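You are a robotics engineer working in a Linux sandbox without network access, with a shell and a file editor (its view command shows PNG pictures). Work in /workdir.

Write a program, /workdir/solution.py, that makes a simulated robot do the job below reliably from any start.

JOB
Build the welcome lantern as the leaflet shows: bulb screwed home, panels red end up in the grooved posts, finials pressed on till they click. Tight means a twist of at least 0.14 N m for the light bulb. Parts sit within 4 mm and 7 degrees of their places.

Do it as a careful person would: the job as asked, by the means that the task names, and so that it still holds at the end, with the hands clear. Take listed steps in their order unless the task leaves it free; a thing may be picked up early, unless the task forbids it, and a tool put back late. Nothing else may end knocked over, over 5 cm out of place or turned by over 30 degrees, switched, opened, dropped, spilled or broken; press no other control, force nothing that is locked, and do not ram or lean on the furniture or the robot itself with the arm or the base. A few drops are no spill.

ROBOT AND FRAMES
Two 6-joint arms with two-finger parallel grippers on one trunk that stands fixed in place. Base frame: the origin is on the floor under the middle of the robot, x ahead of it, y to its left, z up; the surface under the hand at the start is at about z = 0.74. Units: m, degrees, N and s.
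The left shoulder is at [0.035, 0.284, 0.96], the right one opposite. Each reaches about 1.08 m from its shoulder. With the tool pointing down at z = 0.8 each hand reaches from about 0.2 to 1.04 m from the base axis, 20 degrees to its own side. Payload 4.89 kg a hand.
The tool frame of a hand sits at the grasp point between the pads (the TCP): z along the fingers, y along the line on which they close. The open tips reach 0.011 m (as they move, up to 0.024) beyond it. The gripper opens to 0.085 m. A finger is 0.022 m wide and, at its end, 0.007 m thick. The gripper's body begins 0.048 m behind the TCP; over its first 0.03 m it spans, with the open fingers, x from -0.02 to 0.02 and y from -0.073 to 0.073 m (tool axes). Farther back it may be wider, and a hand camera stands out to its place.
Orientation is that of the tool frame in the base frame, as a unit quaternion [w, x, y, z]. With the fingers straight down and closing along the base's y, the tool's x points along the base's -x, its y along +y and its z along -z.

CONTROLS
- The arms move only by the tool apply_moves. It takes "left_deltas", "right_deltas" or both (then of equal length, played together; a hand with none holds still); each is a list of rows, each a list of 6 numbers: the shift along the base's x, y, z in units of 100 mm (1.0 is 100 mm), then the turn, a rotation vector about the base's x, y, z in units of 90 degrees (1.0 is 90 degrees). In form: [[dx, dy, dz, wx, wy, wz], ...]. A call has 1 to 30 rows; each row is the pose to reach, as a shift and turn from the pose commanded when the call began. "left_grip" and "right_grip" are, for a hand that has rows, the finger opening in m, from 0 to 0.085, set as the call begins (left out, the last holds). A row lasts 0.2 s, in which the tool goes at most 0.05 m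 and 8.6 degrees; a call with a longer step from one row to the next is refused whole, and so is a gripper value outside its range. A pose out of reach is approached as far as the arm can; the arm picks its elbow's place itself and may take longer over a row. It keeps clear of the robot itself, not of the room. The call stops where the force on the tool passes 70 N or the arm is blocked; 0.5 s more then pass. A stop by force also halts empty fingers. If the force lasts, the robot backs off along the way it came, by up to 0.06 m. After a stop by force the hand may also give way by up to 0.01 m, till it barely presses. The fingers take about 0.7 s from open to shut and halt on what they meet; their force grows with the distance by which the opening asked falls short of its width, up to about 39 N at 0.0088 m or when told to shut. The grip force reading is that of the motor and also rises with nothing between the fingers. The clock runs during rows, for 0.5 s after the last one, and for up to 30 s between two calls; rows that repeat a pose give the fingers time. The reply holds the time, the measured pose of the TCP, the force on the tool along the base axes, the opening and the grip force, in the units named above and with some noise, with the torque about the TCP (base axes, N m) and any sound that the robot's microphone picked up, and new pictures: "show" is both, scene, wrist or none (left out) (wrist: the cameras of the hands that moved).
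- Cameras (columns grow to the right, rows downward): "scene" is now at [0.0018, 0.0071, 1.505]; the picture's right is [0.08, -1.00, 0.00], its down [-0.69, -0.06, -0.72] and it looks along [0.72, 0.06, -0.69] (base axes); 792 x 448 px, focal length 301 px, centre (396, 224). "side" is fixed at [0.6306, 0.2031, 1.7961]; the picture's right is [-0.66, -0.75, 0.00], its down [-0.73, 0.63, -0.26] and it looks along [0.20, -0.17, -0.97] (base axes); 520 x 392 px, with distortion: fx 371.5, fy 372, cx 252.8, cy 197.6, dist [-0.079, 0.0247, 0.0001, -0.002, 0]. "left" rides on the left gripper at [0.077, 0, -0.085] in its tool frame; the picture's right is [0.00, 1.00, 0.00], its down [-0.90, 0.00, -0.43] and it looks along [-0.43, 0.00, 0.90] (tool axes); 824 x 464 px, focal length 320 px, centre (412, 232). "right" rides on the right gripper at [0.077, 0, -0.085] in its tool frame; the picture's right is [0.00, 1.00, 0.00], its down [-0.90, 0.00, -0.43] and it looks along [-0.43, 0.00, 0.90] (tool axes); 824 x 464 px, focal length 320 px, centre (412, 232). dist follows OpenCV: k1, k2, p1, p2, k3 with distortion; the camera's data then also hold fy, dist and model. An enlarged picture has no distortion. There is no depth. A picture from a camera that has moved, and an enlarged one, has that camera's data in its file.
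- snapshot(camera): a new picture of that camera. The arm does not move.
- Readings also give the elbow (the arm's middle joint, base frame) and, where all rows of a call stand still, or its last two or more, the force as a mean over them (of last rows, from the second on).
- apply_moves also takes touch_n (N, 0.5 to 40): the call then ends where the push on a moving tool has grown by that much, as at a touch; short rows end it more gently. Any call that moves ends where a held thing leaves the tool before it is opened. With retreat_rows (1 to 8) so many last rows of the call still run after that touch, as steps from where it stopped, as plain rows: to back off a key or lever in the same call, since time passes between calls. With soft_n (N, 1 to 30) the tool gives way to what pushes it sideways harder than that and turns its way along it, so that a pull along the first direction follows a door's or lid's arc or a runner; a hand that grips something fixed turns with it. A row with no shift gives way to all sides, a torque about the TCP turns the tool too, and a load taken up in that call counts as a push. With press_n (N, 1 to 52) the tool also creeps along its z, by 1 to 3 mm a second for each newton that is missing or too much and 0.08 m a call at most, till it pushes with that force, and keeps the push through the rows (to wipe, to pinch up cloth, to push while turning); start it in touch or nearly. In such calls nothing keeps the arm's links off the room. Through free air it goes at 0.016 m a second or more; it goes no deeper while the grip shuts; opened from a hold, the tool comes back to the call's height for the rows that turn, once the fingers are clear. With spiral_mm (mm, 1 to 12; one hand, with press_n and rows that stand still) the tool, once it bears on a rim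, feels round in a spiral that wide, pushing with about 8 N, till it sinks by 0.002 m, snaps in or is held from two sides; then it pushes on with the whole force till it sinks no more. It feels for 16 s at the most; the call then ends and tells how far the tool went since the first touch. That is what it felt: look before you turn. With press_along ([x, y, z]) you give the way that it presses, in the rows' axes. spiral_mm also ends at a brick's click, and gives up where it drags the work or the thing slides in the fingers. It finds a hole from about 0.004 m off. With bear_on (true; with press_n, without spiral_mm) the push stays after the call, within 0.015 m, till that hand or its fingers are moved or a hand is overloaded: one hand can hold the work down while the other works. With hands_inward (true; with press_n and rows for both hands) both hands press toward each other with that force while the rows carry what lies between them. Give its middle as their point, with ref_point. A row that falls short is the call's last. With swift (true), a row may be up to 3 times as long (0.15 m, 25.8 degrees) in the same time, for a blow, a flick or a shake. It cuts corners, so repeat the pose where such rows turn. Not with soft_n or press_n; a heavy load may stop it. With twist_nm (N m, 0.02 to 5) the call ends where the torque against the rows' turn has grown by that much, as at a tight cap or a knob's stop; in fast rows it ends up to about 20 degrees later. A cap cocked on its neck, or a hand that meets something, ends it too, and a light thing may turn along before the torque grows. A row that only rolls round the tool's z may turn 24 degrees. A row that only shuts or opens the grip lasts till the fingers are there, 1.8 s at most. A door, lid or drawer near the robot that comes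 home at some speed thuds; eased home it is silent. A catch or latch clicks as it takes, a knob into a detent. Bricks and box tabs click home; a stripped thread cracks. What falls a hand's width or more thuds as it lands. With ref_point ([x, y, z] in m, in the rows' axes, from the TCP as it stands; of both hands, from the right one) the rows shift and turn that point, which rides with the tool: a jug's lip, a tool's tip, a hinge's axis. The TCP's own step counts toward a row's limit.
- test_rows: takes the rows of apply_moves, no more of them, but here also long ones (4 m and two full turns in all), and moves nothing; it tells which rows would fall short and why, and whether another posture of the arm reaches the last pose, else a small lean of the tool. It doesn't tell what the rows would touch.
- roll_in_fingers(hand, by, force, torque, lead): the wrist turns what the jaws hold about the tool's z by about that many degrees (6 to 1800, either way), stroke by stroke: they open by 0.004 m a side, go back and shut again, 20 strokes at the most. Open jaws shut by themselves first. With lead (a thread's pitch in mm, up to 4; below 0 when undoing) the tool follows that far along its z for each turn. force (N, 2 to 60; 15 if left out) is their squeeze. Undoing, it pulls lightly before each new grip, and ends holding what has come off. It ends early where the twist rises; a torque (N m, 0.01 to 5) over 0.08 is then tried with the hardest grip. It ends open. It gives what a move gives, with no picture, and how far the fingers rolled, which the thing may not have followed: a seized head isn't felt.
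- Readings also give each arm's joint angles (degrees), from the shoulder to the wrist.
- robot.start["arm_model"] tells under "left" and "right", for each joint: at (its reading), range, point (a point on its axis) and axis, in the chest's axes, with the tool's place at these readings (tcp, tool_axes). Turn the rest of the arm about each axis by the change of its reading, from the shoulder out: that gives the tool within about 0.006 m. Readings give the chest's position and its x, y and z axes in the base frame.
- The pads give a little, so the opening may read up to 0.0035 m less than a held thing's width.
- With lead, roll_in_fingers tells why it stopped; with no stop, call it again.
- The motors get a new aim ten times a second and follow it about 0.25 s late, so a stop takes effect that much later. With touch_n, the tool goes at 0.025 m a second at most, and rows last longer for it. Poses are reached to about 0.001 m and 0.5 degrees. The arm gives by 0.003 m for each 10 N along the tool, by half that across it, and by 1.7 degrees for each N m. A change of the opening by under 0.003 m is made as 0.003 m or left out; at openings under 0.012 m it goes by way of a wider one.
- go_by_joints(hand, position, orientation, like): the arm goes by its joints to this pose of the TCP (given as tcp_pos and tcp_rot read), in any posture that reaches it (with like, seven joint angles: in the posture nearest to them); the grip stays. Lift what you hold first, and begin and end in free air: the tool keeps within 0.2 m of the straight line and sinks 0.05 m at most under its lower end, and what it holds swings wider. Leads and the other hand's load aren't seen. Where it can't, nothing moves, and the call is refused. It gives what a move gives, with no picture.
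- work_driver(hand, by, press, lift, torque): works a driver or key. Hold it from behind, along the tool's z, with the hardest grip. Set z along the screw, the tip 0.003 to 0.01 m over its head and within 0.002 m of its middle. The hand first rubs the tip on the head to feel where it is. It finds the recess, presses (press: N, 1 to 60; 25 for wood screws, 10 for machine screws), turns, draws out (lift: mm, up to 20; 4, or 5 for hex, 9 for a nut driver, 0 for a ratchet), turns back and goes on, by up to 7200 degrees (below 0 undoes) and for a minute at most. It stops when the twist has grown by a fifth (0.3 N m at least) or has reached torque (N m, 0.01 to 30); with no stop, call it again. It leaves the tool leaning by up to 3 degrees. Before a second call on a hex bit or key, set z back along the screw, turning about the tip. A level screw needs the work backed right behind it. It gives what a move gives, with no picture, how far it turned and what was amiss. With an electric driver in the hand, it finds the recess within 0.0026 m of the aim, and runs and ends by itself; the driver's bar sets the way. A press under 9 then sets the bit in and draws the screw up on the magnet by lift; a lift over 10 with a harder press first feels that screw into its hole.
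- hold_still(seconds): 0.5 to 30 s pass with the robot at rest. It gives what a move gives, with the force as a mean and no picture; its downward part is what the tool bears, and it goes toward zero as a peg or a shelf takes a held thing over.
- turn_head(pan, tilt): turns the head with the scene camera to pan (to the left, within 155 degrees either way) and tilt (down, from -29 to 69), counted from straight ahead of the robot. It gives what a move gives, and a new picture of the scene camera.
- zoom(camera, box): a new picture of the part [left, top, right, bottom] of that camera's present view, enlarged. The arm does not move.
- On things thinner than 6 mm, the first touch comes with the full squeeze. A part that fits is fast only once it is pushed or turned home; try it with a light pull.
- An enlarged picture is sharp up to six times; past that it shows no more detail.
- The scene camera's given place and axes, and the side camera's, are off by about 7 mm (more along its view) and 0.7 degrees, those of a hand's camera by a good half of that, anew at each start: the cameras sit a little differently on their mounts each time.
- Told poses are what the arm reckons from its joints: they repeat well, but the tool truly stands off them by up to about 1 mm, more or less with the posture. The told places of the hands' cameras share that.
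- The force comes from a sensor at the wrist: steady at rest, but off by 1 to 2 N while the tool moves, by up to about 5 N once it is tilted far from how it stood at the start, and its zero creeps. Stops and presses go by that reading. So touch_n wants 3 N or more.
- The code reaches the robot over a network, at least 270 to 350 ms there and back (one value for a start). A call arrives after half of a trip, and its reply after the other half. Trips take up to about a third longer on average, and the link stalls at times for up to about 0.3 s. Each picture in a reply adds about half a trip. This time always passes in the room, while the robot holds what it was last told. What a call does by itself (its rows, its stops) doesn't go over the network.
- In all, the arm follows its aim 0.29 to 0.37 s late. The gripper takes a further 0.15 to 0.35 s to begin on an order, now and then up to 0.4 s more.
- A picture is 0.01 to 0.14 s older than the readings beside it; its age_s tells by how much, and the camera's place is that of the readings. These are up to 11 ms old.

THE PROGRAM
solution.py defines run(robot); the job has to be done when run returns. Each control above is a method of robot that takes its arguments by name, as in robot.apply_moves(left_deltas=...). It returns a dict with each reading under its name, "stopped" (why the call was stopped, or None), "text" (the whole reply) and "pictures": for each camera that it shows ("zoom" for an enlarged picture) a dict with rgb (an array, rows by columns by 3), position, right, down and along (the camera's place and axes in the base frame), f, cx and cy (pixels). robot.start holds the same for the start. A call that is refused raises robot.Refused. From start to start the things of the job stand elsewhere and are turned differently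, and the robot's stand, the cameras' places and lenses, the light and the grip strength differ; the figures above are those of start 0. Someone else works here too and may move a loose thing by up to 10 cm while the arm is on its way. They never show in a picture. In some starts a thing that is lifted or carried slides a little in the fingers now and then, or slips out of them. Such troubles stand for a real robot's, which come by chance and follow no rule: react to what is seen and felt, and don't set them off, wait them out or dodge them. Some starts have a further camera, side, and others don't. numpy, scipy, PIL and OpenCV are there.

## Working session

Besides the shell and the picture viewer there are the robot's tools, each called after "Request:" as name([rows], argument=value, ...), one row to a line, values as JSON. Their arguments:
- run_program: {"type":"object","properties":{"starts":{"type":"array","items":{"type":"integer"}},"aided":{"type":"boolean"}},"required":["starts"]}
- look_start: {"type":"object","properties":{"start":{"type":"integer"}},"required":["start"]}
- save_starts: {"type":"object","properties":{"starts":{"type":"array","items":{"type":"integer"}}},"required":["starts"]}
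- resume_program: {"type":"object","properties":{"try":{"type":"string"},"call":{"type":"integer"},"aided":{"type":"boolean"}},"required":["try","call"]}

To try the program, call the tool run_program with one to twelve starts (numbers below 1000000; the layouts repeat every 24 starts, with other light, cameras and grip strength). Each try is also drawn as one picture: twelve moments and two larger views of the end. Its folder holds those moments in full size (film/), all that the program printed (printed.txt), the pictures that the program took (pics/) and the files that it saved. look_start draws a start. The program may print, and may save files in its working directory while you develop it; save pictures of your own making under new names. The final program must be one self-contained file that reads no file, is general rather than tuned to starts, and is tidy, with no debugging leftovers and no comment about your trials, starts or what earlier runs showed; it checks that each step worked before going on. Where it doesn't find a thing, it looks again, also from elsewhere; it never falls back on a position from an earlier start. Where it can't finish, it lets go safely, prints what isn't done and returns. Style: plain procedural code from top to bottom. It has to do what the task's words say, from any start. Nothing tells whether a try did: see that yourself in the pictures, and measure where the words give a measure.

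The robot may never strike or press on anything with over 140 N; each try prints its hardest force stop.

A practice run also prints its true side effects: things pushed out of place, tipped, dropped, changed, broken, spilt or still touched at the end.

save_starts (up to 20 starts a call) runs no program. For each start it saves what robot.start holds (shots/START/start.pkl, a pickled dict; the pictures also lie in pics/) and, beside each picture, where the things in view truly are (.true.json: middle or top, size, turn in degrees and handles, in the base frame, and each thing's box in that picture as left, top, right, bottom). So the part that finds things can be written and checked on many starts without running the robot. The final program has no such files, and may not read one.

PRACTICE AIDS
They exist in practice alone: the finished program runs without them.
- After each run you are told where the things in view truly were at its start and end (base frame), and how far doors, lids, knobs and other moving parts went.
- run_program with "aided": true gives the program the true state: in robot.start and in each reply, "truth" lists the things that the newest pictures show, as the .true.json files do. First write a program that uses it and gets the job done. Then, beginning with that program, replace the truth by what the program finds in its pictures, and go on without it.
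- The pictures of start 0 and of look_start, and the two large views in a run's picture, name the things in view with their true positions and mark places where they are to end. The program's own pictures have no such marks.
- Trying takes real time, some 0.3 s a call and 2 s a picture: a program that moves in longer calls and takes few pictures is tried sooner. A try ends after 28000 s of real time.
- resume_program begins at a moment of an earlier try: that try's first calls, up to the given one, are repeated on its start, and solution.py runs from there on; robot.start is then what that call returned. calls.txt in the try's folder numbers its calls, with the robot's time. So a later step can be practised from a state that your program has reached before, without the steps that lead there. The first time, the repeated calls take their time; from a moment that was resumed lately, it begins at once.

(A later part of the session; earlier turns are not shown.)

Request:
run_program(starts=[72,73,74,75,76,77,78,79,80,81,82,83], aided=true)

```text
start 72: the program ran to its end; ended at 1239 s after 401 calls; force stops 0; side effects: none; picture: runs/024_start72/film.png
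truly, at the start (base frame, m): lantern base middle [0.751, -0.001, 0.768], turned -118.0 degrees; brass ring middle [0.634, -0.237, 0.747], turned -141.0 degrees; grooved post middle [0.871, 0.448, 0.828], turned -89.0 degrees; silk panel middle [0.863, -0.199, 0.809], turned -2.0 degrees; grooved post middle [0.872, 0.398, 0.828], turned 1.0 degrees; silk panel middle [0.861, -0.249, 0.809], turned -2.0 degrees; grooved post middle [0.873, 0.348, 0.828], turned -89.0 degrees; silk panel middle [0.859, -0.298, 0.809], turned -2.0 degrees; grooved post middle [0.874, 0.298, 0.828], turned 91.0 degrees; silk panel middle [0.857, -0.343, 0.809], turned -2.0 degrees; top frame middle [0.695, 0.281, 0.758], turned -96.0 degrees; light bulb middle [0.933, 0.158, 0.756], turned 88.0 degrees; brass finial middle [0.726, 0.149, 0.749], turned -85.0 degrees; brass finial middle [1.037, 0.008, 0.749], turned 134.0 degrees; brass finial middle [0.651, -0.135, 0.749], turned -126.0 degrees; brass finial middle [0.64, -0.329, 0.749], turned -75.0 degrees
truly, at the end (base frame, m): lantern base middle [0.71, 0.0, 0.768], turned -118.0 degrees; brass ring middle [0.711, 0.0, 0.777], turned -150.0 degrees; grooved post middle [0.871, 0.448, 0.828], turned -89.0 degrees; silk panel middle [0.863, -0.199, 0.809], turned -2.0 degrees; grooved post middle [0.872, 0.398, 0.828], turned 1.0 degrees; silk panel middle [0.861, -0.249, 0.809], turned -2.0 degrees; grooved post middle [0.873, 0.348, 0.828], turned -89.0 degrees; silk panel middle [0.859, -0.298, 0.809], turned -2.0 degrees; grooved post middle [0.874, 0.298, 0.828], turned 91.0 degrees; silk panel middle [0.857, -0.343, 0.809], turned -2.0 degrees; top frame middle [0.695, 0.281, 0.758], turned -96.0 degrees; light bulb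 middle [0.652, 0.408, 0.747], turned -169.0 degrees; brass finial middle [0.726, 0.149, 0.749], turned -85.0 degrees; brass finial middle [1.037, 0.008, 0.749], turned 134.0 degrees; brass finial middle [0.651, -0.135, 0.749], turned -126.0 degrees; brass finial middle [0.64, -0.329, 0.749], turned -75.0 degrees
bulb: the bulb was dropped for practice
bulb: the bulb is not where it was seen
bulb: the bulb is not where it was seen
bulb: the bulb is not where it was seen
bulb: the bulb is not where it was seen
bulb: the bulb is not where it was seen
bulb: the bulb is not where it was seen
bulb: the bulb is not where it was seen
bulb: the bulb is not where it was seen
bulb: the bulb is not where it was seen
bulb: the bulb is not where it was seen
bulb: the bulb is not where it was seen
Not done: frame, panel 1, panel 2, panel 3, panel 4, post 1, post 2, post 3, post 4, finial 1, finial 2, finial 3, finial 4, bulb

start 73: the program ran to its end; ended at 1690 s after 563 calls; force stops 0; side effects: none; picture: runs/024_start73/film.png
truly, at the start (base frame, m): lantern base middle [0.868, 0.058, 0.768], turned -9.0 degrees; brass ring middle [0.676, 0.11, 0.747], turned 85.0 degrees; grooved post middle [0.952, 0.393, 0.828], turned -114.0 degrees; silk panel middle [0.894, -0.173, 0.809], turned 9.0 degrees; grooved post middle [0.932, 0.347, 0.828], turned -24.0 degrees; silk panel middle [0.902, -0.223, 0.809], turned 9.0 degrees; grooved post middle [0.912, 0.301, 0.828], turned -114.0 degrees; silk panel middle [0.909, -0.272, 0.809], turned 9.0 degrees; grooved post middle [0.891, 0.255, 0.828], turned 66.0 degrees; silk panel middle [0.916, -0.316, 0.809], turned 9.0 degrees; top frame middle [0.713, 0.255, 0.758], turned -84.0 degrees; light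 bulb middle [0.718, -0.021, 0.756], turned -147.0 degrees; brass finial middle [0.758, -0.218, 0.749], turned -74.0 degrees; brass finial middle [0.611, -0.099, 0.749], turned 18.0 degrees; brass finial middle [0.616, -0.236, 0.752], turned -110.0 degrees; brass finial middle [0.778, -0.279, 0.749], turned 76.0 degrees
truly, at the end (base frame, m): lantern base middle [0.71, 0.0, 0.768], turned -7.0 degrees; brass ring middle [0.71, 0.001, 0.777], turned 98.0 degrees; grooved post middle [0.771, 0.048, 0.836], turned 174.0 degrees; silk panel middle [0.894, -0.173, 0.809], turned 9.0 degrees; grooved post middle [0.662, 0.061, 0.836], turned -96.0 degrees; silk panel middle [0.902, -0.223, 0.809], turned 9.0 degrees; grooved post middle [0.781, 0.011, 0.851], turned 111.0 degrees; silk panel middle [0.909, -0.272, 0.809], turned 9.0 degrees; grooved post middle [0.649, -0.048, 0.836], turned -7.0 degrees; silk panel middle [0.916, -0.316, 0.809], turned 9.0 degrees; top frame middle [0.713, 0.255, 0.758], turned -84.0 degrees; light bulb middle [0.71, 0.0, 0.815], turned 141.0 degrees; brass finial middle [0.758, -0.218, 0.749], turned -74.0 degrees; brass finial middle [0.611, -0.099, 0.749], turned 18.0 degrees; brass finial middle [0.616, -0.236, 0.752], turned -110.0 degrees; brass finial middle [0.778, -0.279, 0.749], turned 76.0 degrees
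base: the bulb was dropped for practice
ring: the fingers did not close on the ring
ring: the ring is not where it was seen
post 4: the post was dropped for practice
post 4: the post is not where it was seen
post 4: the post is not where it was seen
post 4: the post is not where it was seen
post 4: the post is not where it was seen
post 4: the post is not where it was seen
post 4: the post is not where it was seen
post 4: the post is not where it was seen
post 4: the post is not where it was seen
post 4: the post is not where it was seen
post 4: the post is not where it was seen
post 4: the post is not where it was seen
Not done: frame, panel 1, panel 2, panel 3, panel 4, post 4, finial 1, finial 2, finial 3, finial 4

start 74: the program ran to its end; ended at 1604 s after 538 calls; force stops 0; side effects: none; picture: runs/024_start74/film.png
truly, at the start (base frame, m): lantern base middle [0.849, 0.062, 0.768], turned -171.0 degrees; brass ring middle [0.825, 0.29, 0.747], turned 91.0 degrees; grooved post middle [0.926, 0.452, 0.828], turned -93.0 degrees; silk panel middle [0.853, -0.148, 0.809], turned 1.0 degrees; grooved post middle [0.923, 0.402, 0.828], turned -3.0 degrees; silk panel middle [0.855, -0.198, 0.809], turned 1.0 degrees; grooved post middle [0.921, 0.352, 0.828], turned -93.0 degrees; silk panel middle [0.856, -0.248, 0.809], turned 1.0 degrees; grooved post middle [0.918, 0.302, 0.828], turned 87.0 degrees; silk panel middle [0.857, -0.293, 0.809], turned 1.0 degrees; top frame middle [0.703, 0.362, 0.758], turned -87.0 degrees; light bulb middle [0.755, 0.238, 0.756], turned 44.0 degrees; brass finial middle [0.789, -0.076, 0.749], turned 0.0 degrees; brass finial middle [0.97, -0.059, 0.749], turned 3.0 degrees; brass finial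 middle [0.667, -0.207, 0.752], turned -73.0 degrees; brass finial middle [0.752, -0.222, 0.749], turned 58.0 degrees
truly, at the end (base frame, m): lantern base middle [0.71, 0.0, 0.768], turned -174.0 degrees; brass ring middle [0.71, 0.0, 0.777], turned 66.0 degrees; grooved post middle [0.649, 0.049, 0.836], turned -84.0 degrees; silk panel middle [0.853, -0.148, 0.809], turned 1.0 degrees; grooved post middle [0.947, 0.279, 0.772], turned 20.0 degrees; silk panel middle [0.855, -0.198, 0.809], turned 1.0 degrees; grooved post middle [0.758, 0.061, 0.836], turned -173.0 degrees; silk panel middle [0.856, -0.248, 0.809], turned 1.0 degrees; grooved post middle [0.661, -0.06, 0.836], turned 6.0 degrees; silk panel middle [0.857, -0.293, 0.809], turned 1.0 degrees; top frame middle [0.703, 0.362, 0.758], turned -87.0 degrees; light bulb middle [0.71, 0.0, 0.815], turned 155.0 degrees; brass finial middle [0.68, -0.302, 0.749], turned -55.0 degrees; brass finial middle [0.97, -0.059, 0.749], turned 3.0 degrees; brass finial middle [0.667, -0.207, 0.752], turned -73.0 degrees; brass finial middle [0.752, -0.222, 0.749], turned 58.0 degrees
post 1: the post slipped out of the fingers
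post 3: the post is not where it was seen
post 3: the post is not where it was seen
post 3: the post is not where it was seen
post 3: the post is not where it was seen
post 3: the post is not where it was seen
post 3: the post is not where it was seen
post 3: the post is not where it was seen
post 3: the post was dropped for practice
post 3: the post is not where it was seen
post 3: the post is not where it was seen
post 3: the post is not where it was seen
post 3: the post is not where it was seen
Not done: frame, panel 1, panel 2, panel 3, panel 4, post 3, finial 1, finial 2, finial 3, finial 4

start 75: the program ran to its end; ended at 1611 s after 532 calls; force stops 0; side effects: none; picture: runs/024_start75/film.png
truly, at the start (base frame, m): lantern base middle [0.839, 0.02, 0.768], turned 170.0 degrees; brass ring middle [0.706, -0.078, 0.747], turned -104.0 degrees; grooved post middle [0.878, 0.361, 0.828], turned -87.0 degrees; silk panel middle [0.931, -0.25, 0.809], turned 8.0 degrees; grooved post middle [0.881, 0.311, 0.828], turned 3.0 degrees; silk panel middle [0.937, -0.299, 0.809], turned 8.0 degrees; grooved post middle [0.884, 0.261, 0.828], turned -87.0 degrees; silk panel middle [0.944, -0.349, 0.809], turned 8.0 degrees; grooved post middle [0.886, 0.211, 0.828], turned 93.0 degrees; silk panel middle [0.95, -0.393, 0.809], turned 8.0 degrees; top frame middle [0.723, 0.235, 0.758], turned -104.0 degrees; light bulb middle [0.966, 0.157, 0.756], turned -159.0 degrees; brass finial middle [0.868, -0.123, 0.749], turned 61.0 degrees; brass finial middle [0.998, -0.129, 0.749], turned 3.0 degrees; brass finial middle [0.696, -0.212, 0.752], turned -90.0 degrees; brass finial middle [0.67, -0.395, 0.749], turned -37.0 degrees
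truly, at the end (base frame, m): lantern base middle [0.709, 0.0, 0.768], turned 169.0 degrees; brass ring middle [0.709, -0.001, 0.777], turned -55.0 degrees; grooved post middle [0.773, 0.042, 0.836], turned 169.0 degrees; silk panel middle [0.931, -0.25, 0.809], turned 8.0 degrees; grooved post middle [0.881, 0.311, 0.828], turned 3.0 degrees; silk panel middle [0.937, -0.299, 0.809], turned 8.0 degrees; grooved post middle [0.644, -0.044, 0.836], turned -12.0 degrees; silk panel middle [0.944, -0.349, 0.809], turned 8.0 degrees; grooved post middle [0.752, -0.065, 0.836], turned 79.0 degrees; silk panel middle [0.95, -0.393, 0.809], turned 8.0 degrees; top frame middle [0.723, 0.235, 0.758], turned -104.0 degrees; light bulb middle [0.709, 0.0, 0.815], turned 69.0 degrees; brass finial middle [0.868, -0.123, 0.749], turned 61.0 degrees; brass finial middle [0.998, -0.129, 0.749], turned 3.0 degrees; brass finial middle [0.696, -0.212, 0.752], turned -90.0 degrees; brass finial middle [0.67, -0.395, 0.749], turned -37.0 degrees
post 1: the post was dropped for practice
post 3: the post is not where it was seen
post 3: the post is not where it was seen
post 3: the post is not where it was seen
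post 3: the post is not where it was seen
post 3: the post is not where it was seen
post 3: the post is not where it was seen
post 3: the post is not where it was seen
post 3: the post is not where it was seen
post 3: the post is not where it was seen
post 3: the post is not where it was seen
post 3: the post is not where it was seen
post 3: the post is not where it was seen
Not done: frame, panel 1, panel 2, panel 3, panel 4, post 3, finial 1, finial 2, finial 3, finial 4

start 76: the program ran to its end; ended at 3105 s after 1057 calls; force stops 0; side effects: none; picture: runs/024_start76/film.png
truly, at the start (base frame, m): lantern base middle [0.814, -0.089, 0.768], turned -73.0 degrees; brass ring middle [0.677, -0.294, 0.747], turned 33.0 degrees; grooved post middle [0.862, 0.286, 0.828], turned -90.0 degrees; silk panel middle [0.943, -0.307, 0.809], turned -22.0 degrees; grooved post middle [0.862, 0.236, 0.828], turned 0.0 degrees; silk panel middle [0.924, -0.354, 0.809], turned -22.0 degrees; grooved post middle [0.862, 0.186, 0.828], turned -90.0 degrees; silk panel middle [0.905, -0.4, 0.809], turned -22.0 degrees; grooved post middle [0.862, 0.136, 0.828], turned 90.0 degrees; silk panel middle [0.888, -0.441, 0.809], turned -22.0 degrees; top frame middle [0.672, 0.142, 0.758], turned -95.0 degrees; light bulb middle [0.981, 0.132, 0.756], turned -16.0 degrees; brass finial middle [0.745, -0.231, 0.749], turned -61.0 degrees; brass finial middle [0.666, -0.068, 0.749], turned -42.0 degrees; brass finial middle [0.69, -0.236, 0.752], turned -91.0 degrees; brass finial middle [0.632, -0.448, 0.749], turned 174.0 degrees
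truly, at the end (base frame, m): lantern base middle [0.71, -0.059, 0.768], turned -74.0 degrees; brass ring middle [0.71, -0.059, 0.777], turned -32.0 degrees; grooved post middle [0.642, -0.021, 0.836], turned -74.0 degrees; silk panel middle [0.657, -0.075, 0.834], turned 106.0 degrees; grooved post middle [0.672, -0.127, 0.836], turned 16.0 degrees; silk panel middle [0.725, -0.111, 0.834], turned 17.0 degrees; grooved post middle [0.777, -0.096, 0.836], turned 106.0 degrees; silk panel middle [0.695, -0.007, 0.834], turned 16.0 degrees; grooved post middle [0.747, 0.009, 0.836], turned -163.0 degrees; silk panel middle [0.849, -0.124, 0.759], turned 66.0 degrees; top frame middle [0.672, 0.142, 0.758], turned -95.0 degrees; light bulb middle [0.71, -0.059, 0.815], turned 138.0 degrees; brass finial middle [0.745, -0.231, 0.749], turned -61.0 degrees; brass finial middle [0.709, -0.449, 0.749], turned -72.0 degrees; brass finial middle [0.69, -0.236, 0.752], turned -91.0 degrees; brass finial middle [0.632, -0.448, 0.749], turned 174.0 degrees
ring: the ring was dropped for practice
bulb: the bulb was dropped for practice
post 4: the post was dropped for practice
panel 2: the panel was dropped for practice
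panel 4: the panel was dropped for practice
Not done: frame, panel 2, finial 1, finial 2, finial 3, finial 4

start 77: the program ran to its end; ended at 1789 s after 700 calls; force stops 0; side effects: none; picture: runs/024_start77/film.png
truly, at the start (base frame, m): lantern base middle [0.718, 0.118, 0.768], turned -84.0 degrees; brass ring middle [0.607, 0.375, 0.747], turned 5.0 degrees; grooved post middle [0.904, 0.436, 0.828], turned -84.0 degrees; silk panel middle [0.889, -0.069, 0.809], turned -12.0 degrees; grooved post middle [0.91, 0.386, 0.828], turned 6.0 degrees; silk panel middle [0.878, -0.118, 0.809], turned -12.0 degrees; grooved post middle [0.915, 0.336, 0.828], turned -84.0 degrees; silk panel middle [0.868, -0.167, 0.809], turned -12.0 degrees; grooved post middle [0.92, 0.286, 0.828], turned 96.0 degrees; silk panel middle [0.858, -0.21, 0.809], turned -12.0 degrees; top frame middle [0.759, 0.327, 0.758], turned -76.0 degrees; light bulb middle [0.889, 0.059, 0.756], turned -43.0 degrees; brass finial middle [0.904, 0.162, 0.749], turned -101.0 degrees; brass finial middle [0.99, 0.132, 0.749], turned -75.0 degrees; brass finial middle [0.674, -0.041, 0.749], turned 157.0 degrees; brass finial middle [0.783, -0.32, 0.749], turned -10.0 degrees
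truly, at the end (base frame, m): lantern base middle [0.71, 0.0, 0.768], turned -85.0 degrees; brass ring middle [0.71, 0.0, 0.777], turned -9.0 degrees; grooved post middle [0.769, -0.05, 0.836], turned 97.0 degrees; silk panel middle [0.715, -0.055, 0.834], turned 5.0 degrees; grooved post middle [0.65, 0.05, 0.836], turned -86.0 degrees; silk panel middle [0.764, 0.005, 0.834], turned 95.0 degrees; grooved post middle [0.66, -0.06, 0.836], turned 4.0 degrees; silk panel middle [0.704, 0.055, 0.834], turned 6.0 degrees; grooved post middle [0.759, 0.06, 0.836], turned -174.0 degrees; silk panel middle [0.654, -0.005, 0.834], turned 96.0 degrees; top frame middle [0.71, 0.001, 0.904], turned -84.0 degrees; light bulb middle [0.71, 0.0, 0.815], turned 52.0 degrees; brass finial middle [0.759, 0.06, 0.921], turned -15.0 degrees; brass finial middle [0.65, 0.05, 0.921], turned 141.0 degrees; brass finial middle [0.769, -0.05, 0.921], turned 173.0 degrees; brass finial middle [0.66, -0.06, 0.921], turned -39.0 degrees
bulb: the bulb was dropped for practice
panel 4: the panel was dropped for practice
frame: the frame was dropped for practice
The lantern is built.

start 78: the program ran to its end; ended at 2899 s after 929 calls; force stops 0; side effects: wl post2 on the floor; picture: runs/024_start78/film.png
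truly, at the start (base frame, m): lantern base middle [0.893, -0.014, 0.768], turned 148.0 degrees; brass ring middle [0.734, -0.095, 0.747], turned -12.0 degrees; grooved post middle [0.908, 0.452, 0.828], turned -96.0 degrees; silk panel middle [0.944, -0.213, 0.809], turned -40.0 degrees; grooved post middle [0.903, 0.402, 0.828], turned -6.0 degrees; silk panel middle [0.912, -0.252, 0.809], turned -40.0 degrees; grooved post middle [0.898, 0.352, 0.828], turned -96.0 degrees; silk panel middle [0.88, -0.29, 0.809], turned -40.0 degrees; grooved post middle [0.892, 0.302, 0.828], turned 84.0 degrees; silk panel middle [0.851, -0.324, 0.809], turned -40.0 degrees; top frame middle [0.725, 0.209, 0.758], turned -88.0 degrees; light bulb middle [0.956, 0.275, 0.762], turned 15.0 degrees; brass finial middle [0.702, 0.053, 0.749], turned 68.0 degrees; brass finial middle [0.611, -0.006, 0.749], turned -63.0 degrees; brass finial middle [0.642, -0.249, 0.752], turned -62.0 degrees; brass finial middle [0.712, -0.397, 0.749], turned -155.0 degrees
truly, at the end (base frame, m): lantern base middle [0.709, 0.001, 0.768], turned 147.0 degrees; brass ring middle [0.709, 0.001, 0.777], turned 9.0 degrees; grooved post middle [0.736, 0.033, 0.851], turned 142.0 degrees; silk panel middle [0.944, -0.213, 0.809], turned -40.0 degrees; grooved post middle [0.405, 0.16, 0.01], turned 108.0 degrees; silk panel middle [0.912, -0.252, 0.809], turned -40.0 degrees; grooved post middle [0.785, 0.017, 0.836], turned 148.0 degrees; silk panel middle [0.88, -0.29, 0.809], turned -40.0 degrees; grooved post middle [0.699, 0.045, 0.78], turned 51.0 degrees; silk panel middle [0.851, -0.324, 0.809], turned -40.0 degrees; top frame middle [0.725, 0.209, 0.758], turned -88.0 degrees; light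 bulb middle [0.709, 0.001, 0.815], turned 159.0 degrees; brass finial middle [0.749, -0.25, 0.752], turned 103.0 degrees; brass finial middle [0.691, -0.203, 0.749], turned -47.0 degrees; brass finial middle [0.642, -0.249, 0.752], turned -62.0 degrees; brass finial middle [0.712, -0.397, 0.749], turned -155.0 degrees
base: the ring is not where it was seen
base: the ring was dropped for practice
bulb: the fingers did not close on the bulb
post 1: the post was dropped for practice
post 1: the post is not where it was seen
post 1: the post is not where it was seen
post 1: the post is not where it was seen
post 2: the post was dropped for practice
post 2: the post is not where it was seen
post 2: the post is not where it was seen
post 2: the post is not where it was seen
post 3: the post was dropped for practice
post 3: the post is not where it was seen
post 4: the post was dropped for practice
post 4: the post is not where it was seen
post 4: the post is not where it was seen
post 4: the post is not where it was seen
post 1: the post is not where it was seen
post 1: the post is not where it was seen
post 1: the post is not where it was seen
post 1: the post is not where it was seen
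post 2: the post is not where it was seen
post 2: the post is not where it was seen
post 2: the post is not where it was seen
post 2: the post is not where it was seen
post 4: the post is not where it was seen
post 4: the post is not where it was seen
post 4: the post is not where it was seen
post 4: the post is not where it was seen
post 1: the post is not where it was seen
post 1: the post is not where it was seen
post 1: the post is not where it was seen
Not done: frame, panel 1, panel 2, panel 3, panel 4, post 1, post 2, post 4, finial 1, finial 2, finial 3, finial 4

start 79: the program ran to its end; ended at 1567 s after 471 calls; force stops 0; side effects: none; picture: runs/024_start79/film.png
truly, at the start (base frame, m): lantern base middle [0.814, -0.088, 0.768], turned 111.0 degrees; brass ring middle [0.682, -0.231, 0.747], turned 75.0 degrees; grooved post middle [0.958, 0.327, 0.828], turned -94.0 degrees; silk panel middle [0.924, -0.279, 0.809], turned -13.0 degrees; grooved post middle [0.955, 0.277, 0.828], turned -4.0 degrees; silk panel middle [0.913, -0.328, 0.809], turned -13.0 degrees; grooved post middle [0.951, 0.227, 0.828], turned -94.0 degrees; silk panel middle [0.902, -0.377, 0.809], turned -13.0 degrees; grooved post middle [0.948, 0.178, 0.828], turned 86.0 degrees; silk panel middle [0.892, -0.42, 0.809], turned -13.0 degrees; top frame middle [0.69, 0.23, 0.758], turned -63.0 degrees; light bulb middle [0.67, 0.056, 0.756], turned -57.0 degrees; brass finial middle [0.775, -0.221, 0.749], turned 123.0 degrees; brass finial middle [0.955, -0.035, 0.749], turned 165.0 degrees; brass finial middle [0.621, -0.215, 0.752], turned -59.0 degrees; brass finial middle [0.748, -0.357, 0.749], turned 0.0 degrees
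truly, at the end (base frame, m): lantern base middle [0.814, -0.088, 0.768], turned 111.0 degrees; brass ring middle [0.815, -0.088, 0.777], turned 67.0 degrees; grooved post middle [0.958, 0.327, 0.828], turned -94.0 degrees; silk panel middle [0.924, -0.279, 0.809], turned -13.0 degrees; grooved post middle [0.955, 0.277, 0.828], turned -4.0 degrees; silk panel middle [0.913, -0.328, 0.809], turned -13.0 degrees; grooved post middle [0.951, 0.227, 0.828], turned -94.0 degrees; silk panel middle [0.902, -0.377, 0.809], turned -13.0 degrees; grooved post middle [0.948, 0.178, 0.828], turned 86.0 degrees; silk panel middle [0.892, -0.42, 0.809], turned -13.0 degrees; top frame middle [0.69, 0.23, 0.758], turned -63.0 degrees; light bulb middle [0.671, 0.095, 0.747], turned 65.0 degrees; brass finial middle [0.775, -0.221, 0.749], turned 123.0 degrees; brass finial middle [0.955, -0.035, 0.749], turned 165.0 degrees; brass finial middle [0.621, -0.215, 0.752], turned -59.0 degrees; brass finial middle [0.748, -0.357, 0.749], turned 0.0 degrees
base: the bulb was dropped for practice
base: the bulb is not where it was seen
base: the bulb is not where it was seen
base: the bulb is not where it was seen
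base: the bulb is not where it was seen
bulb: the bulb is not where it was seen
bulb: the bulb is not where it was seen
bulb: the bulb is not where it was seen
bulb: the bulb is not where it was seen
bulb: the bulb is not where it was seen
bulb: the bulb is not where it was seen
bulb: the bulb is not where it was seen
bulb: the bulb is not where it was seen
bulb: the bulb is not where it was seen
bulb: the bulb is not where it was seen
bulb: the bulb is not where it was seen
bulb: the bulb is not where it was seen
Not done: frame, panel 1, panel 2, panel 3, panel 4, post 1, post 2, post 3, post 4, finial 1, finial 2, finial 3, finial 4, bulb

start 80: the program ran to its end; ended at 1585 s after 532 calls; force stops 0; side effects: none; picture: runs/024_start80/film.png
truly, at the start (base frame, m): lantern base middle [0.874, 0.068, 0.768], turned -100.0 degrees; brass ring middle [0.845, -0.128, 0.747], turned -66.0 degrees; grooved post middle [0.908, 0.422, 0.828], turned -85.0 degrees; silk panel middle [0.888, -0.232, 0.809], turned 17.0 degrees; grooved post middle [0.912, 0.372, 0.828], turned 5.0 degrees; silk panel middle [0.902, -0.28, 0.809], turned 17.0 degrees; grooved post middle [0.916, 0.323, 0.828], turned -85.0 degrees; silk panel middle [0.917, -0.328, 0.809], turned 17.0 degrees; grooved post middle [0.921, 0.273, 0.828], turned 95.0 degrees; silk panel middle [0.929, -0.371, 0.809], turned 17.0 degrees; top frame middle [0.692, 0.278, 0.758], turned -117.0 degrees; light bulb middle [0.679, 0.105, 0.756], turned 20.0 degrees; brass finial middle [0.766, -0.159, 0.749], turned -25.0 degrees; brass finial middle [0.646, -0.041, 0.749], turned 47.0 degrees; brass finial middle [0.778, -0.253, 0.749], turned -12.0 degrees; brass finial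 middle [0.788, -0.406, 0.749], turned -74.0 degrees
truly, at the end (base frame, m): lantern base middle [0.709, 0.0, 0.768], turned -101.0 degrees; brass ring middle [0.71, 0.0, 0.777], turned -44.0 degrees; grooved post middle [0.773, 0.043, 0.836], turned 169.0 degrees; silk panel middle [0.888, -0.232, 0.809], turned 17.0 degrees; grooved post middle [0.912, 0.372, 0.828], turned 5.0 degrees; silk panel middle [0.902, -0.28, 0.809], turned 17.0 degrees; grooved post middle [0.645, -0.044, 0.836], turned -12.0 degrees; silk panel middle [0.917, -0.328, 0.809], turned 17.0 degrees; grooved post middle [0.666, 0.065, 0.836], turned -101.0 degrees; silk panel middle [0.929, -0.371, 0.809], turned 17.0 degrees; top frame middle [0.691, 0.278, 0.758], turned -117.0 degrees; light bulb middle [0.709, 0.0, 0.815], turned 52.0 degrees; brass finial middle [0.766, -0.159, 0.749], turned -25.0 degrees; brass finial middle [0.68, -0.296, 0.749], turned 77.0 degrees; brass finial middle [0.778, -0.253, 0.749], turned -12.0 degrees; brass finial middle [0.788, -0.406, 0.749], turned -74.0 degrees
post 2: the post is not where it was seen
post 2: the post is not where it was seen
post 2: the post is not where it was seen
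post 2: the post is not where it was seen
post 3: the post slipped out of the fingers
post 2: the post is not where it was seen
post 2: the post is not where it was seen
post 2: the post is not where it was seen
post 2: the post is not where it was seen
post 2: the post is not where it was seen
post 2: the post is not where it was seen
post 2: the post is not where it was seen
post 2: the post is not where it was seen
Not done: frame, panel 1, panel 2, panel 3, panel 4, post 2, finial 1, finial 2, finial 3, finial 4

start 81: the program ran to its end; ended at 2768 s after 936 calls; force stops 0; side effects: wl post2 on the floor; picture: runs/024_start81/film.png
truly, at the start (base frame, m): lantern base middle [0.844, -0.065, 0.768], turned -102.0 degrees; brass ring middle [0.635, -0.26, 0.747], turned -80.0 degrees; grooved post middle [0.88, 0.351, 0.828], turned -92.0 degrees; silk panel middle [0.863, -0.262, 0.809], turned 0.0 degrees; grooved post middle [0.878, 0.301, 0.828], turned -2.0 degrees; silk panel middle [0.864, -0.312, 0.809], turned 0.0 degrees; grooved post middle [0.876, 0.251, 0.828], turned -92.0 degrees; silk panel middle [0.864, -0.362, 0.809], turned 0.0 degrees; grooved post middle [0.874, 0.201, 0.828], turned 88.0 degrees; silk panel middle [0.864, -0.407, 0.809], turned 0.0 degrees; top frame middle [0.702, 0.204, 0.758], turned -106.0 degrees; light bulb middle [1.003, 0.096, 0.756], turned 78.0 degrees; brass finial middle [0.928, -0.182, 0.749], turned 84.0 degrees; brass finial middle [0.7, -0.13, 0.749], turned -161.0 degrees; brass finial middle [0.706, -0.344, 0.749], turned -165.0 degrees; brass finial middle [0.748, -0.388, 0.749], turned -100.0 degrees
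truly, at the end (base frame, m): lantern base middle [0.738, 0.04, 0.768], turned -70.0 degrees; brass ring middle [0.738, 0.04, 0.777], turned -61.0 degrees; grooved post middle [0.77, 0.11, 0.836], turned -160.0 degrees; silk panel middle [0.863, -0.262, 0.809], turned 0.0 degrees; grooved post middle [0.296, 0.11, 0.01], turned -48.0 degrees; silk panel middle [0.864, -0.312, 0.809], turned 0.0 degrees; grooved post middle [0.876, 0.261, 0.829], turned -92.0 degrees; silk panel middle [0.864, -0.362, 0.809], turned 0.0 degrees; grooved post middle [0.876, 0.228, 0.832], turned 88.0 degrees; silk panel middle [0.864, -0.407, 0.809], turned 0.0 degrees; top frame middle [0.697, 0.216, 0.758], turned -104.0 degrees; light bulb middle [0.738, 0.04, 0.815], turned -147.0 degrees; brass finial middle [0.928, -0.182, 0.749], turned 84.0 degrees; brass finial middle [0.741, -0.267, 0.749], turned 136.0 degrees; brass finial middle [0.706, -0.344, 0.749], turned -165.0 degrees; brass finial middle [0.748, -0.388, 0.749], turned -100.0 degrees
base: the finial was dropped for practice
post 1: the post was dropped for practice
post 1: the post is not where it was seen
post 1: the post is not where it was seen
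post 1: the post is not where it was seen
post 2: the post was dropped for practice
post 2: the post is not where it was seen
post 2: the post is not where it was seen
post 2: the post is not where it was seen
post 3: the base is not where it was seen
post 3: a pose is out of reach
post 3: the post is not where it was seen
post 3: the post is not where it was seen
post 4: the post is not where it was seen
post 4: the post is not where it was seen
post 4: the post is not where it was seen
post 4: the post is not where it was seen
post 1: the post is not where it was seen
post 1: the post is not where it was seen
post 1: the post is not where it was seen
post 1: the post is not where it was seen
post 2: the post is not where it was seen
post 2: the post is not where it was seen
post 2: the post is not where it was seen
post 2: the post is not where it was seen
post 3: the post is not where it was seen
post 3: the post is not where it was seen
post 3: the post is not where it was seen
post 3: the post is not where it was seen
post 4: the post is not where it was seen
post 4: the post is not where it was seen
post 4: the post is not where it was seen
Not done: frame, panel 1, panel 2, panel 3, panel 4, post 1, post 2, post 3, post 4, finial 1, finial 2, finial 3, finial 4

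start 82: the program ran to its end; ended at 1180 s after 380 calls; force stops 0; side effects: none; picture: runs/024_start82/film.png
truly, at the start (base frame, m): lantern base middle [0.809, -0.04, 0.768], turned 32.0 degrees; brass ring middle [0.787, -0.195, 0.747], turned -36.0 degrees; grooved post middle [0.89, 0.316, 0.828], turned -83.0 degrees; silk panel middle [0.899, -0.291, 0.809], turned -1.0 degrees; grooved post middle [0.897, 0.266, 0.828], turned 7.0 degrees; silk panel middle [0.898, -0.341, 0.809], turned -1.0 degrees; grooved post middle [0.903, 0.216, 0.828], turned -83.0 degrees; silk panel middle [0.897, -0.391, 0.809], turned -1.0 degrees; grooved post middle [0.909, 0.167, 0.828], turned 97.0 degrees; silk panel middle [0.896, -0.436, 0.809], turned -1.0 degrees; top frame middle [0.695, 0.173, 0.758], turned -98.0 degrees; light bulb middle [0.988, 0.041, 0.756], turned 79.0 degrees; brass finial middle [0.667, -0.014, 0.749], turned 76.0 degrees; brass finial middle [0.704, -0.228, 0.749], turned 139.0 degrees; brass finial middle [0.678, -0.291, 0.749], turned 38.0 degrees; brass finial middle [0.723, -0.508, 0.749], turned -94.0 degrees
truly, at the end (base frame, m): lantern base middle [0.71, -0.031, 0.768], turned 38.0 degrees; brass ring middle [0.71, -0.03, 0.777], turned 5.0 degrees; grooved post middle [0.89, 0.316, 0.828], turned -83.0 degrees; silk panel middle [0.899, -0.291, 0.809], turned -1.0 degrees; grooved post middle [0.897, 0.266, 0.828], turned 7.0 degrees; silk panel middle [0.898, -0.341, 0.809], turned -1.0 degrees; grooved post middle [0.903, 0.216, 0.828], turned -83.0 degrees; silk panel middle [0.897, -0.391, 0.809], turned -1.0 degrees; grooved post middle [0.909, 0.167, 0.828], turned 97.0 degrees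; silk panel middle [0.896, -0.436, 0.809], turned -1.0 degrees; top frame middle [0.695, 0.173, 0.758], turned -98.0 degrees; light bulb middle [0.932, 0.023, 0.747], turned 172.0 degrees; brass finial middle [0.689, -0.359, 0.752], turned 96.0 degrees; brass finial middle [0.704, -0.228, 0.749], turned 139.0 degrees; brass finial middle [0.678, -0.291, 0.749], turned 38.0 degrees; brass finial middle [0.723, -0.508, 0.749], turned -94.0 degrees
bulb: the bulb was dropped for practice
bulb: the bulb is not where it was seen
bulb: the bulb is not where it was seen
bulb: the bulb is not where it was seen
bulb: the bulb is not where it was seen
bulb: the bulb is not where it was seen
bulb: the bulb is not where it was seen
bulb: the bulb is not where it was seen
bulb: the bulb is not where it was seen
bulb: the bulb is not where it was seen
bulb: the bulb is not where it was seen
bulb: the bulb is not where it was seen
Not done: frame, panel 1, panel 2, panel 3, panel 4, post 1, post 2, post 3, post 4, finial 1, finial 2, finial 3, finial 4, bulb

start 83: the program ran to its end; ended at 1948 s after 660 calls; force stops 0; side effects: none; picture: runs/024_start83/film.png
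truly, at the start (base frame, m): lantern base middle [0.859, 0.147, 0.768], turned -151.0 degrees; brass ring middle [0.896, -0.006, 0.747], turned 103.0 degrees; grooved post middle [0.925, 0.523, 0.828], turned -107.0 degrees; silk panel middle [0.874, -0.098, 0.809], turned -4.0 degrees; grooved post middle [0.91, 0.475, 0.828], turned -17.0 degrees; silk panel middle [0.871, -0.148, 0.809], turned -4.0 degrees; grooved post middle [0.895, 0.428, 0.828], turned -107.0 degrees; silk panel middle [0.867, -0.198, 0.809], turned -4.0 degrees; grooved post middle [0.88, 0.38, 0.828], turned 73.0 degrees; silk panel middle [0.864, -0.242, 0.809], turned -4.0 degrees; top frame middle [0.708, 0.419, 0.758], turned -67.0 degrees; light bulb middle [0.669, 0.203, 0.756], turned -124.0 degrees; brass finial middle [0.606, 0.004, 0.749], turned 151.0 degrees; brass finial middle [0.715, 0.035, 0.749], turned -53.0 degrees; brass finial middle [0.705, -0.139, 0.749], turned 178.0 degrees; brass finial middle [1.006, -0.302, 0.749], turned -112.0 degrees
truly, at the end (base frame, m): lantern base middle [0.71, 0.0, 0.768], turned -154.0 degrees; brass ring middle [0.71, -0.001, 0.777], turned 130.0 degrees; grooved post middle [0.783, -0.026, 0.836], turned 116.0 degrees; silk panel middle [0.874, -0.098, 0.809], turned -4.0 degrees; grooved post middle [0.91, 0.475, 0.828], turned -17.0 degrees; silk panel middle [0.871, -0.148, 0.809], turned -4.0 degrees; grooved post middle [0.638, 0.025, 0.836], turned -65.0 degrees; silk panel middle [0.867, -0.198, 0.809], turned -4.0 degrees; grooved post middle [0.736, 0.073, 0.836], turned -154.0 degrees; silk panel middle [0.864, -0.242, 0.809], turned -4.0 degrees; top frame middle [0.708, 0.419, 0.758], turned -67.0 degrees;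 light bulb middle [0.71, 0.0, 0.815], turned 164.0 degrees; brass finial middle [0.719, 0.156, 0.749], turned -86.0 degrees; brass finial middle [0.68, -0.303, 0.749], turned -56.0 degrees; brass finial middle [0.705, -0.139, 0.749], turned 178.0 degrees; brass finial middle [1.006, -0.302, 0.749], turned -112.0 degrees
base: the finial was dropped for practice
ring: the ring was dropped for practice
post 1: the post was dropped for practice
post 3: the post was dropped for practice
post 3: the post is not where it was seen
post 4: the post is not where it was seen
post 4: the post is not where it was seen
post 4: the post is not where it was seen
post 4: the post is not where it was seen
post 4: the post is not where it was seen
post 4: the post is not where it was seen
post 4: the post is not where it was seen
post 4: the post is not where it was seen
post 4: the post is not where it was seen
post 4: the post is not where it was seen
post 4: the post is not where it was seen
post 4: the post is not where it was seen
Not done: frame, panel 1, panel 2, panel 3, panel 4, post 4, finial 1, finial 2, finial 3, finial 4
```

```bash
cd /workdir && ls dev && wc -l dev/p*.py && ls runs | tail -30
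```

```text
build.sh
dbg.py
e1.py
e10.py
e11.py
e12.py
e13.py
e14.py
e15.py
e2.py
e3.py
e4.py
e5.py
e6.py
e7.py
e8.py
e9.py
ecommon.py
ed.py
fit0.py
k0l.npy
k0r.npy
layouts.pkl
lib0.py
m1.py
m2.py
m3.py
m4.py
m5.py
mklay.py
off.py
p1_core.py
p2_vision.py
p3_looking.py
p4_finding.py
p5_handling.py
p6_fallen.py
p7_job.py
par.sh
sim.py
t1.py
t10.py
t11.py
t12.py
t13.py
t14.py
t15.py
t2.py
t3.py
t4.py
t5.py
t6.py
t7.py
t8.py
t9.py
  410 dev/p1_core.py
  335 dev/p2_vision.py
  264 dev/p3_looking.py
  269 dev/p4_finding.py
  343 dev/p5_handling.py
  152 dev/p6_fallen.py
  205 dev/p7_job.py
 1978 total
019_start48
019_start49
019_start50
019_start51
019_start52
019_start53
019_start54
019_start55
019_start56
019_start57
019_start58
019_start59
020_start1
020_start2
020_start3
021_start3
022_start3
023_start3
024_start72
024_start73
024_start74
024_start75
024_start76
024_start77
024_start78
024_start79
024_start80
024_start81
024_start82
024_start83
```

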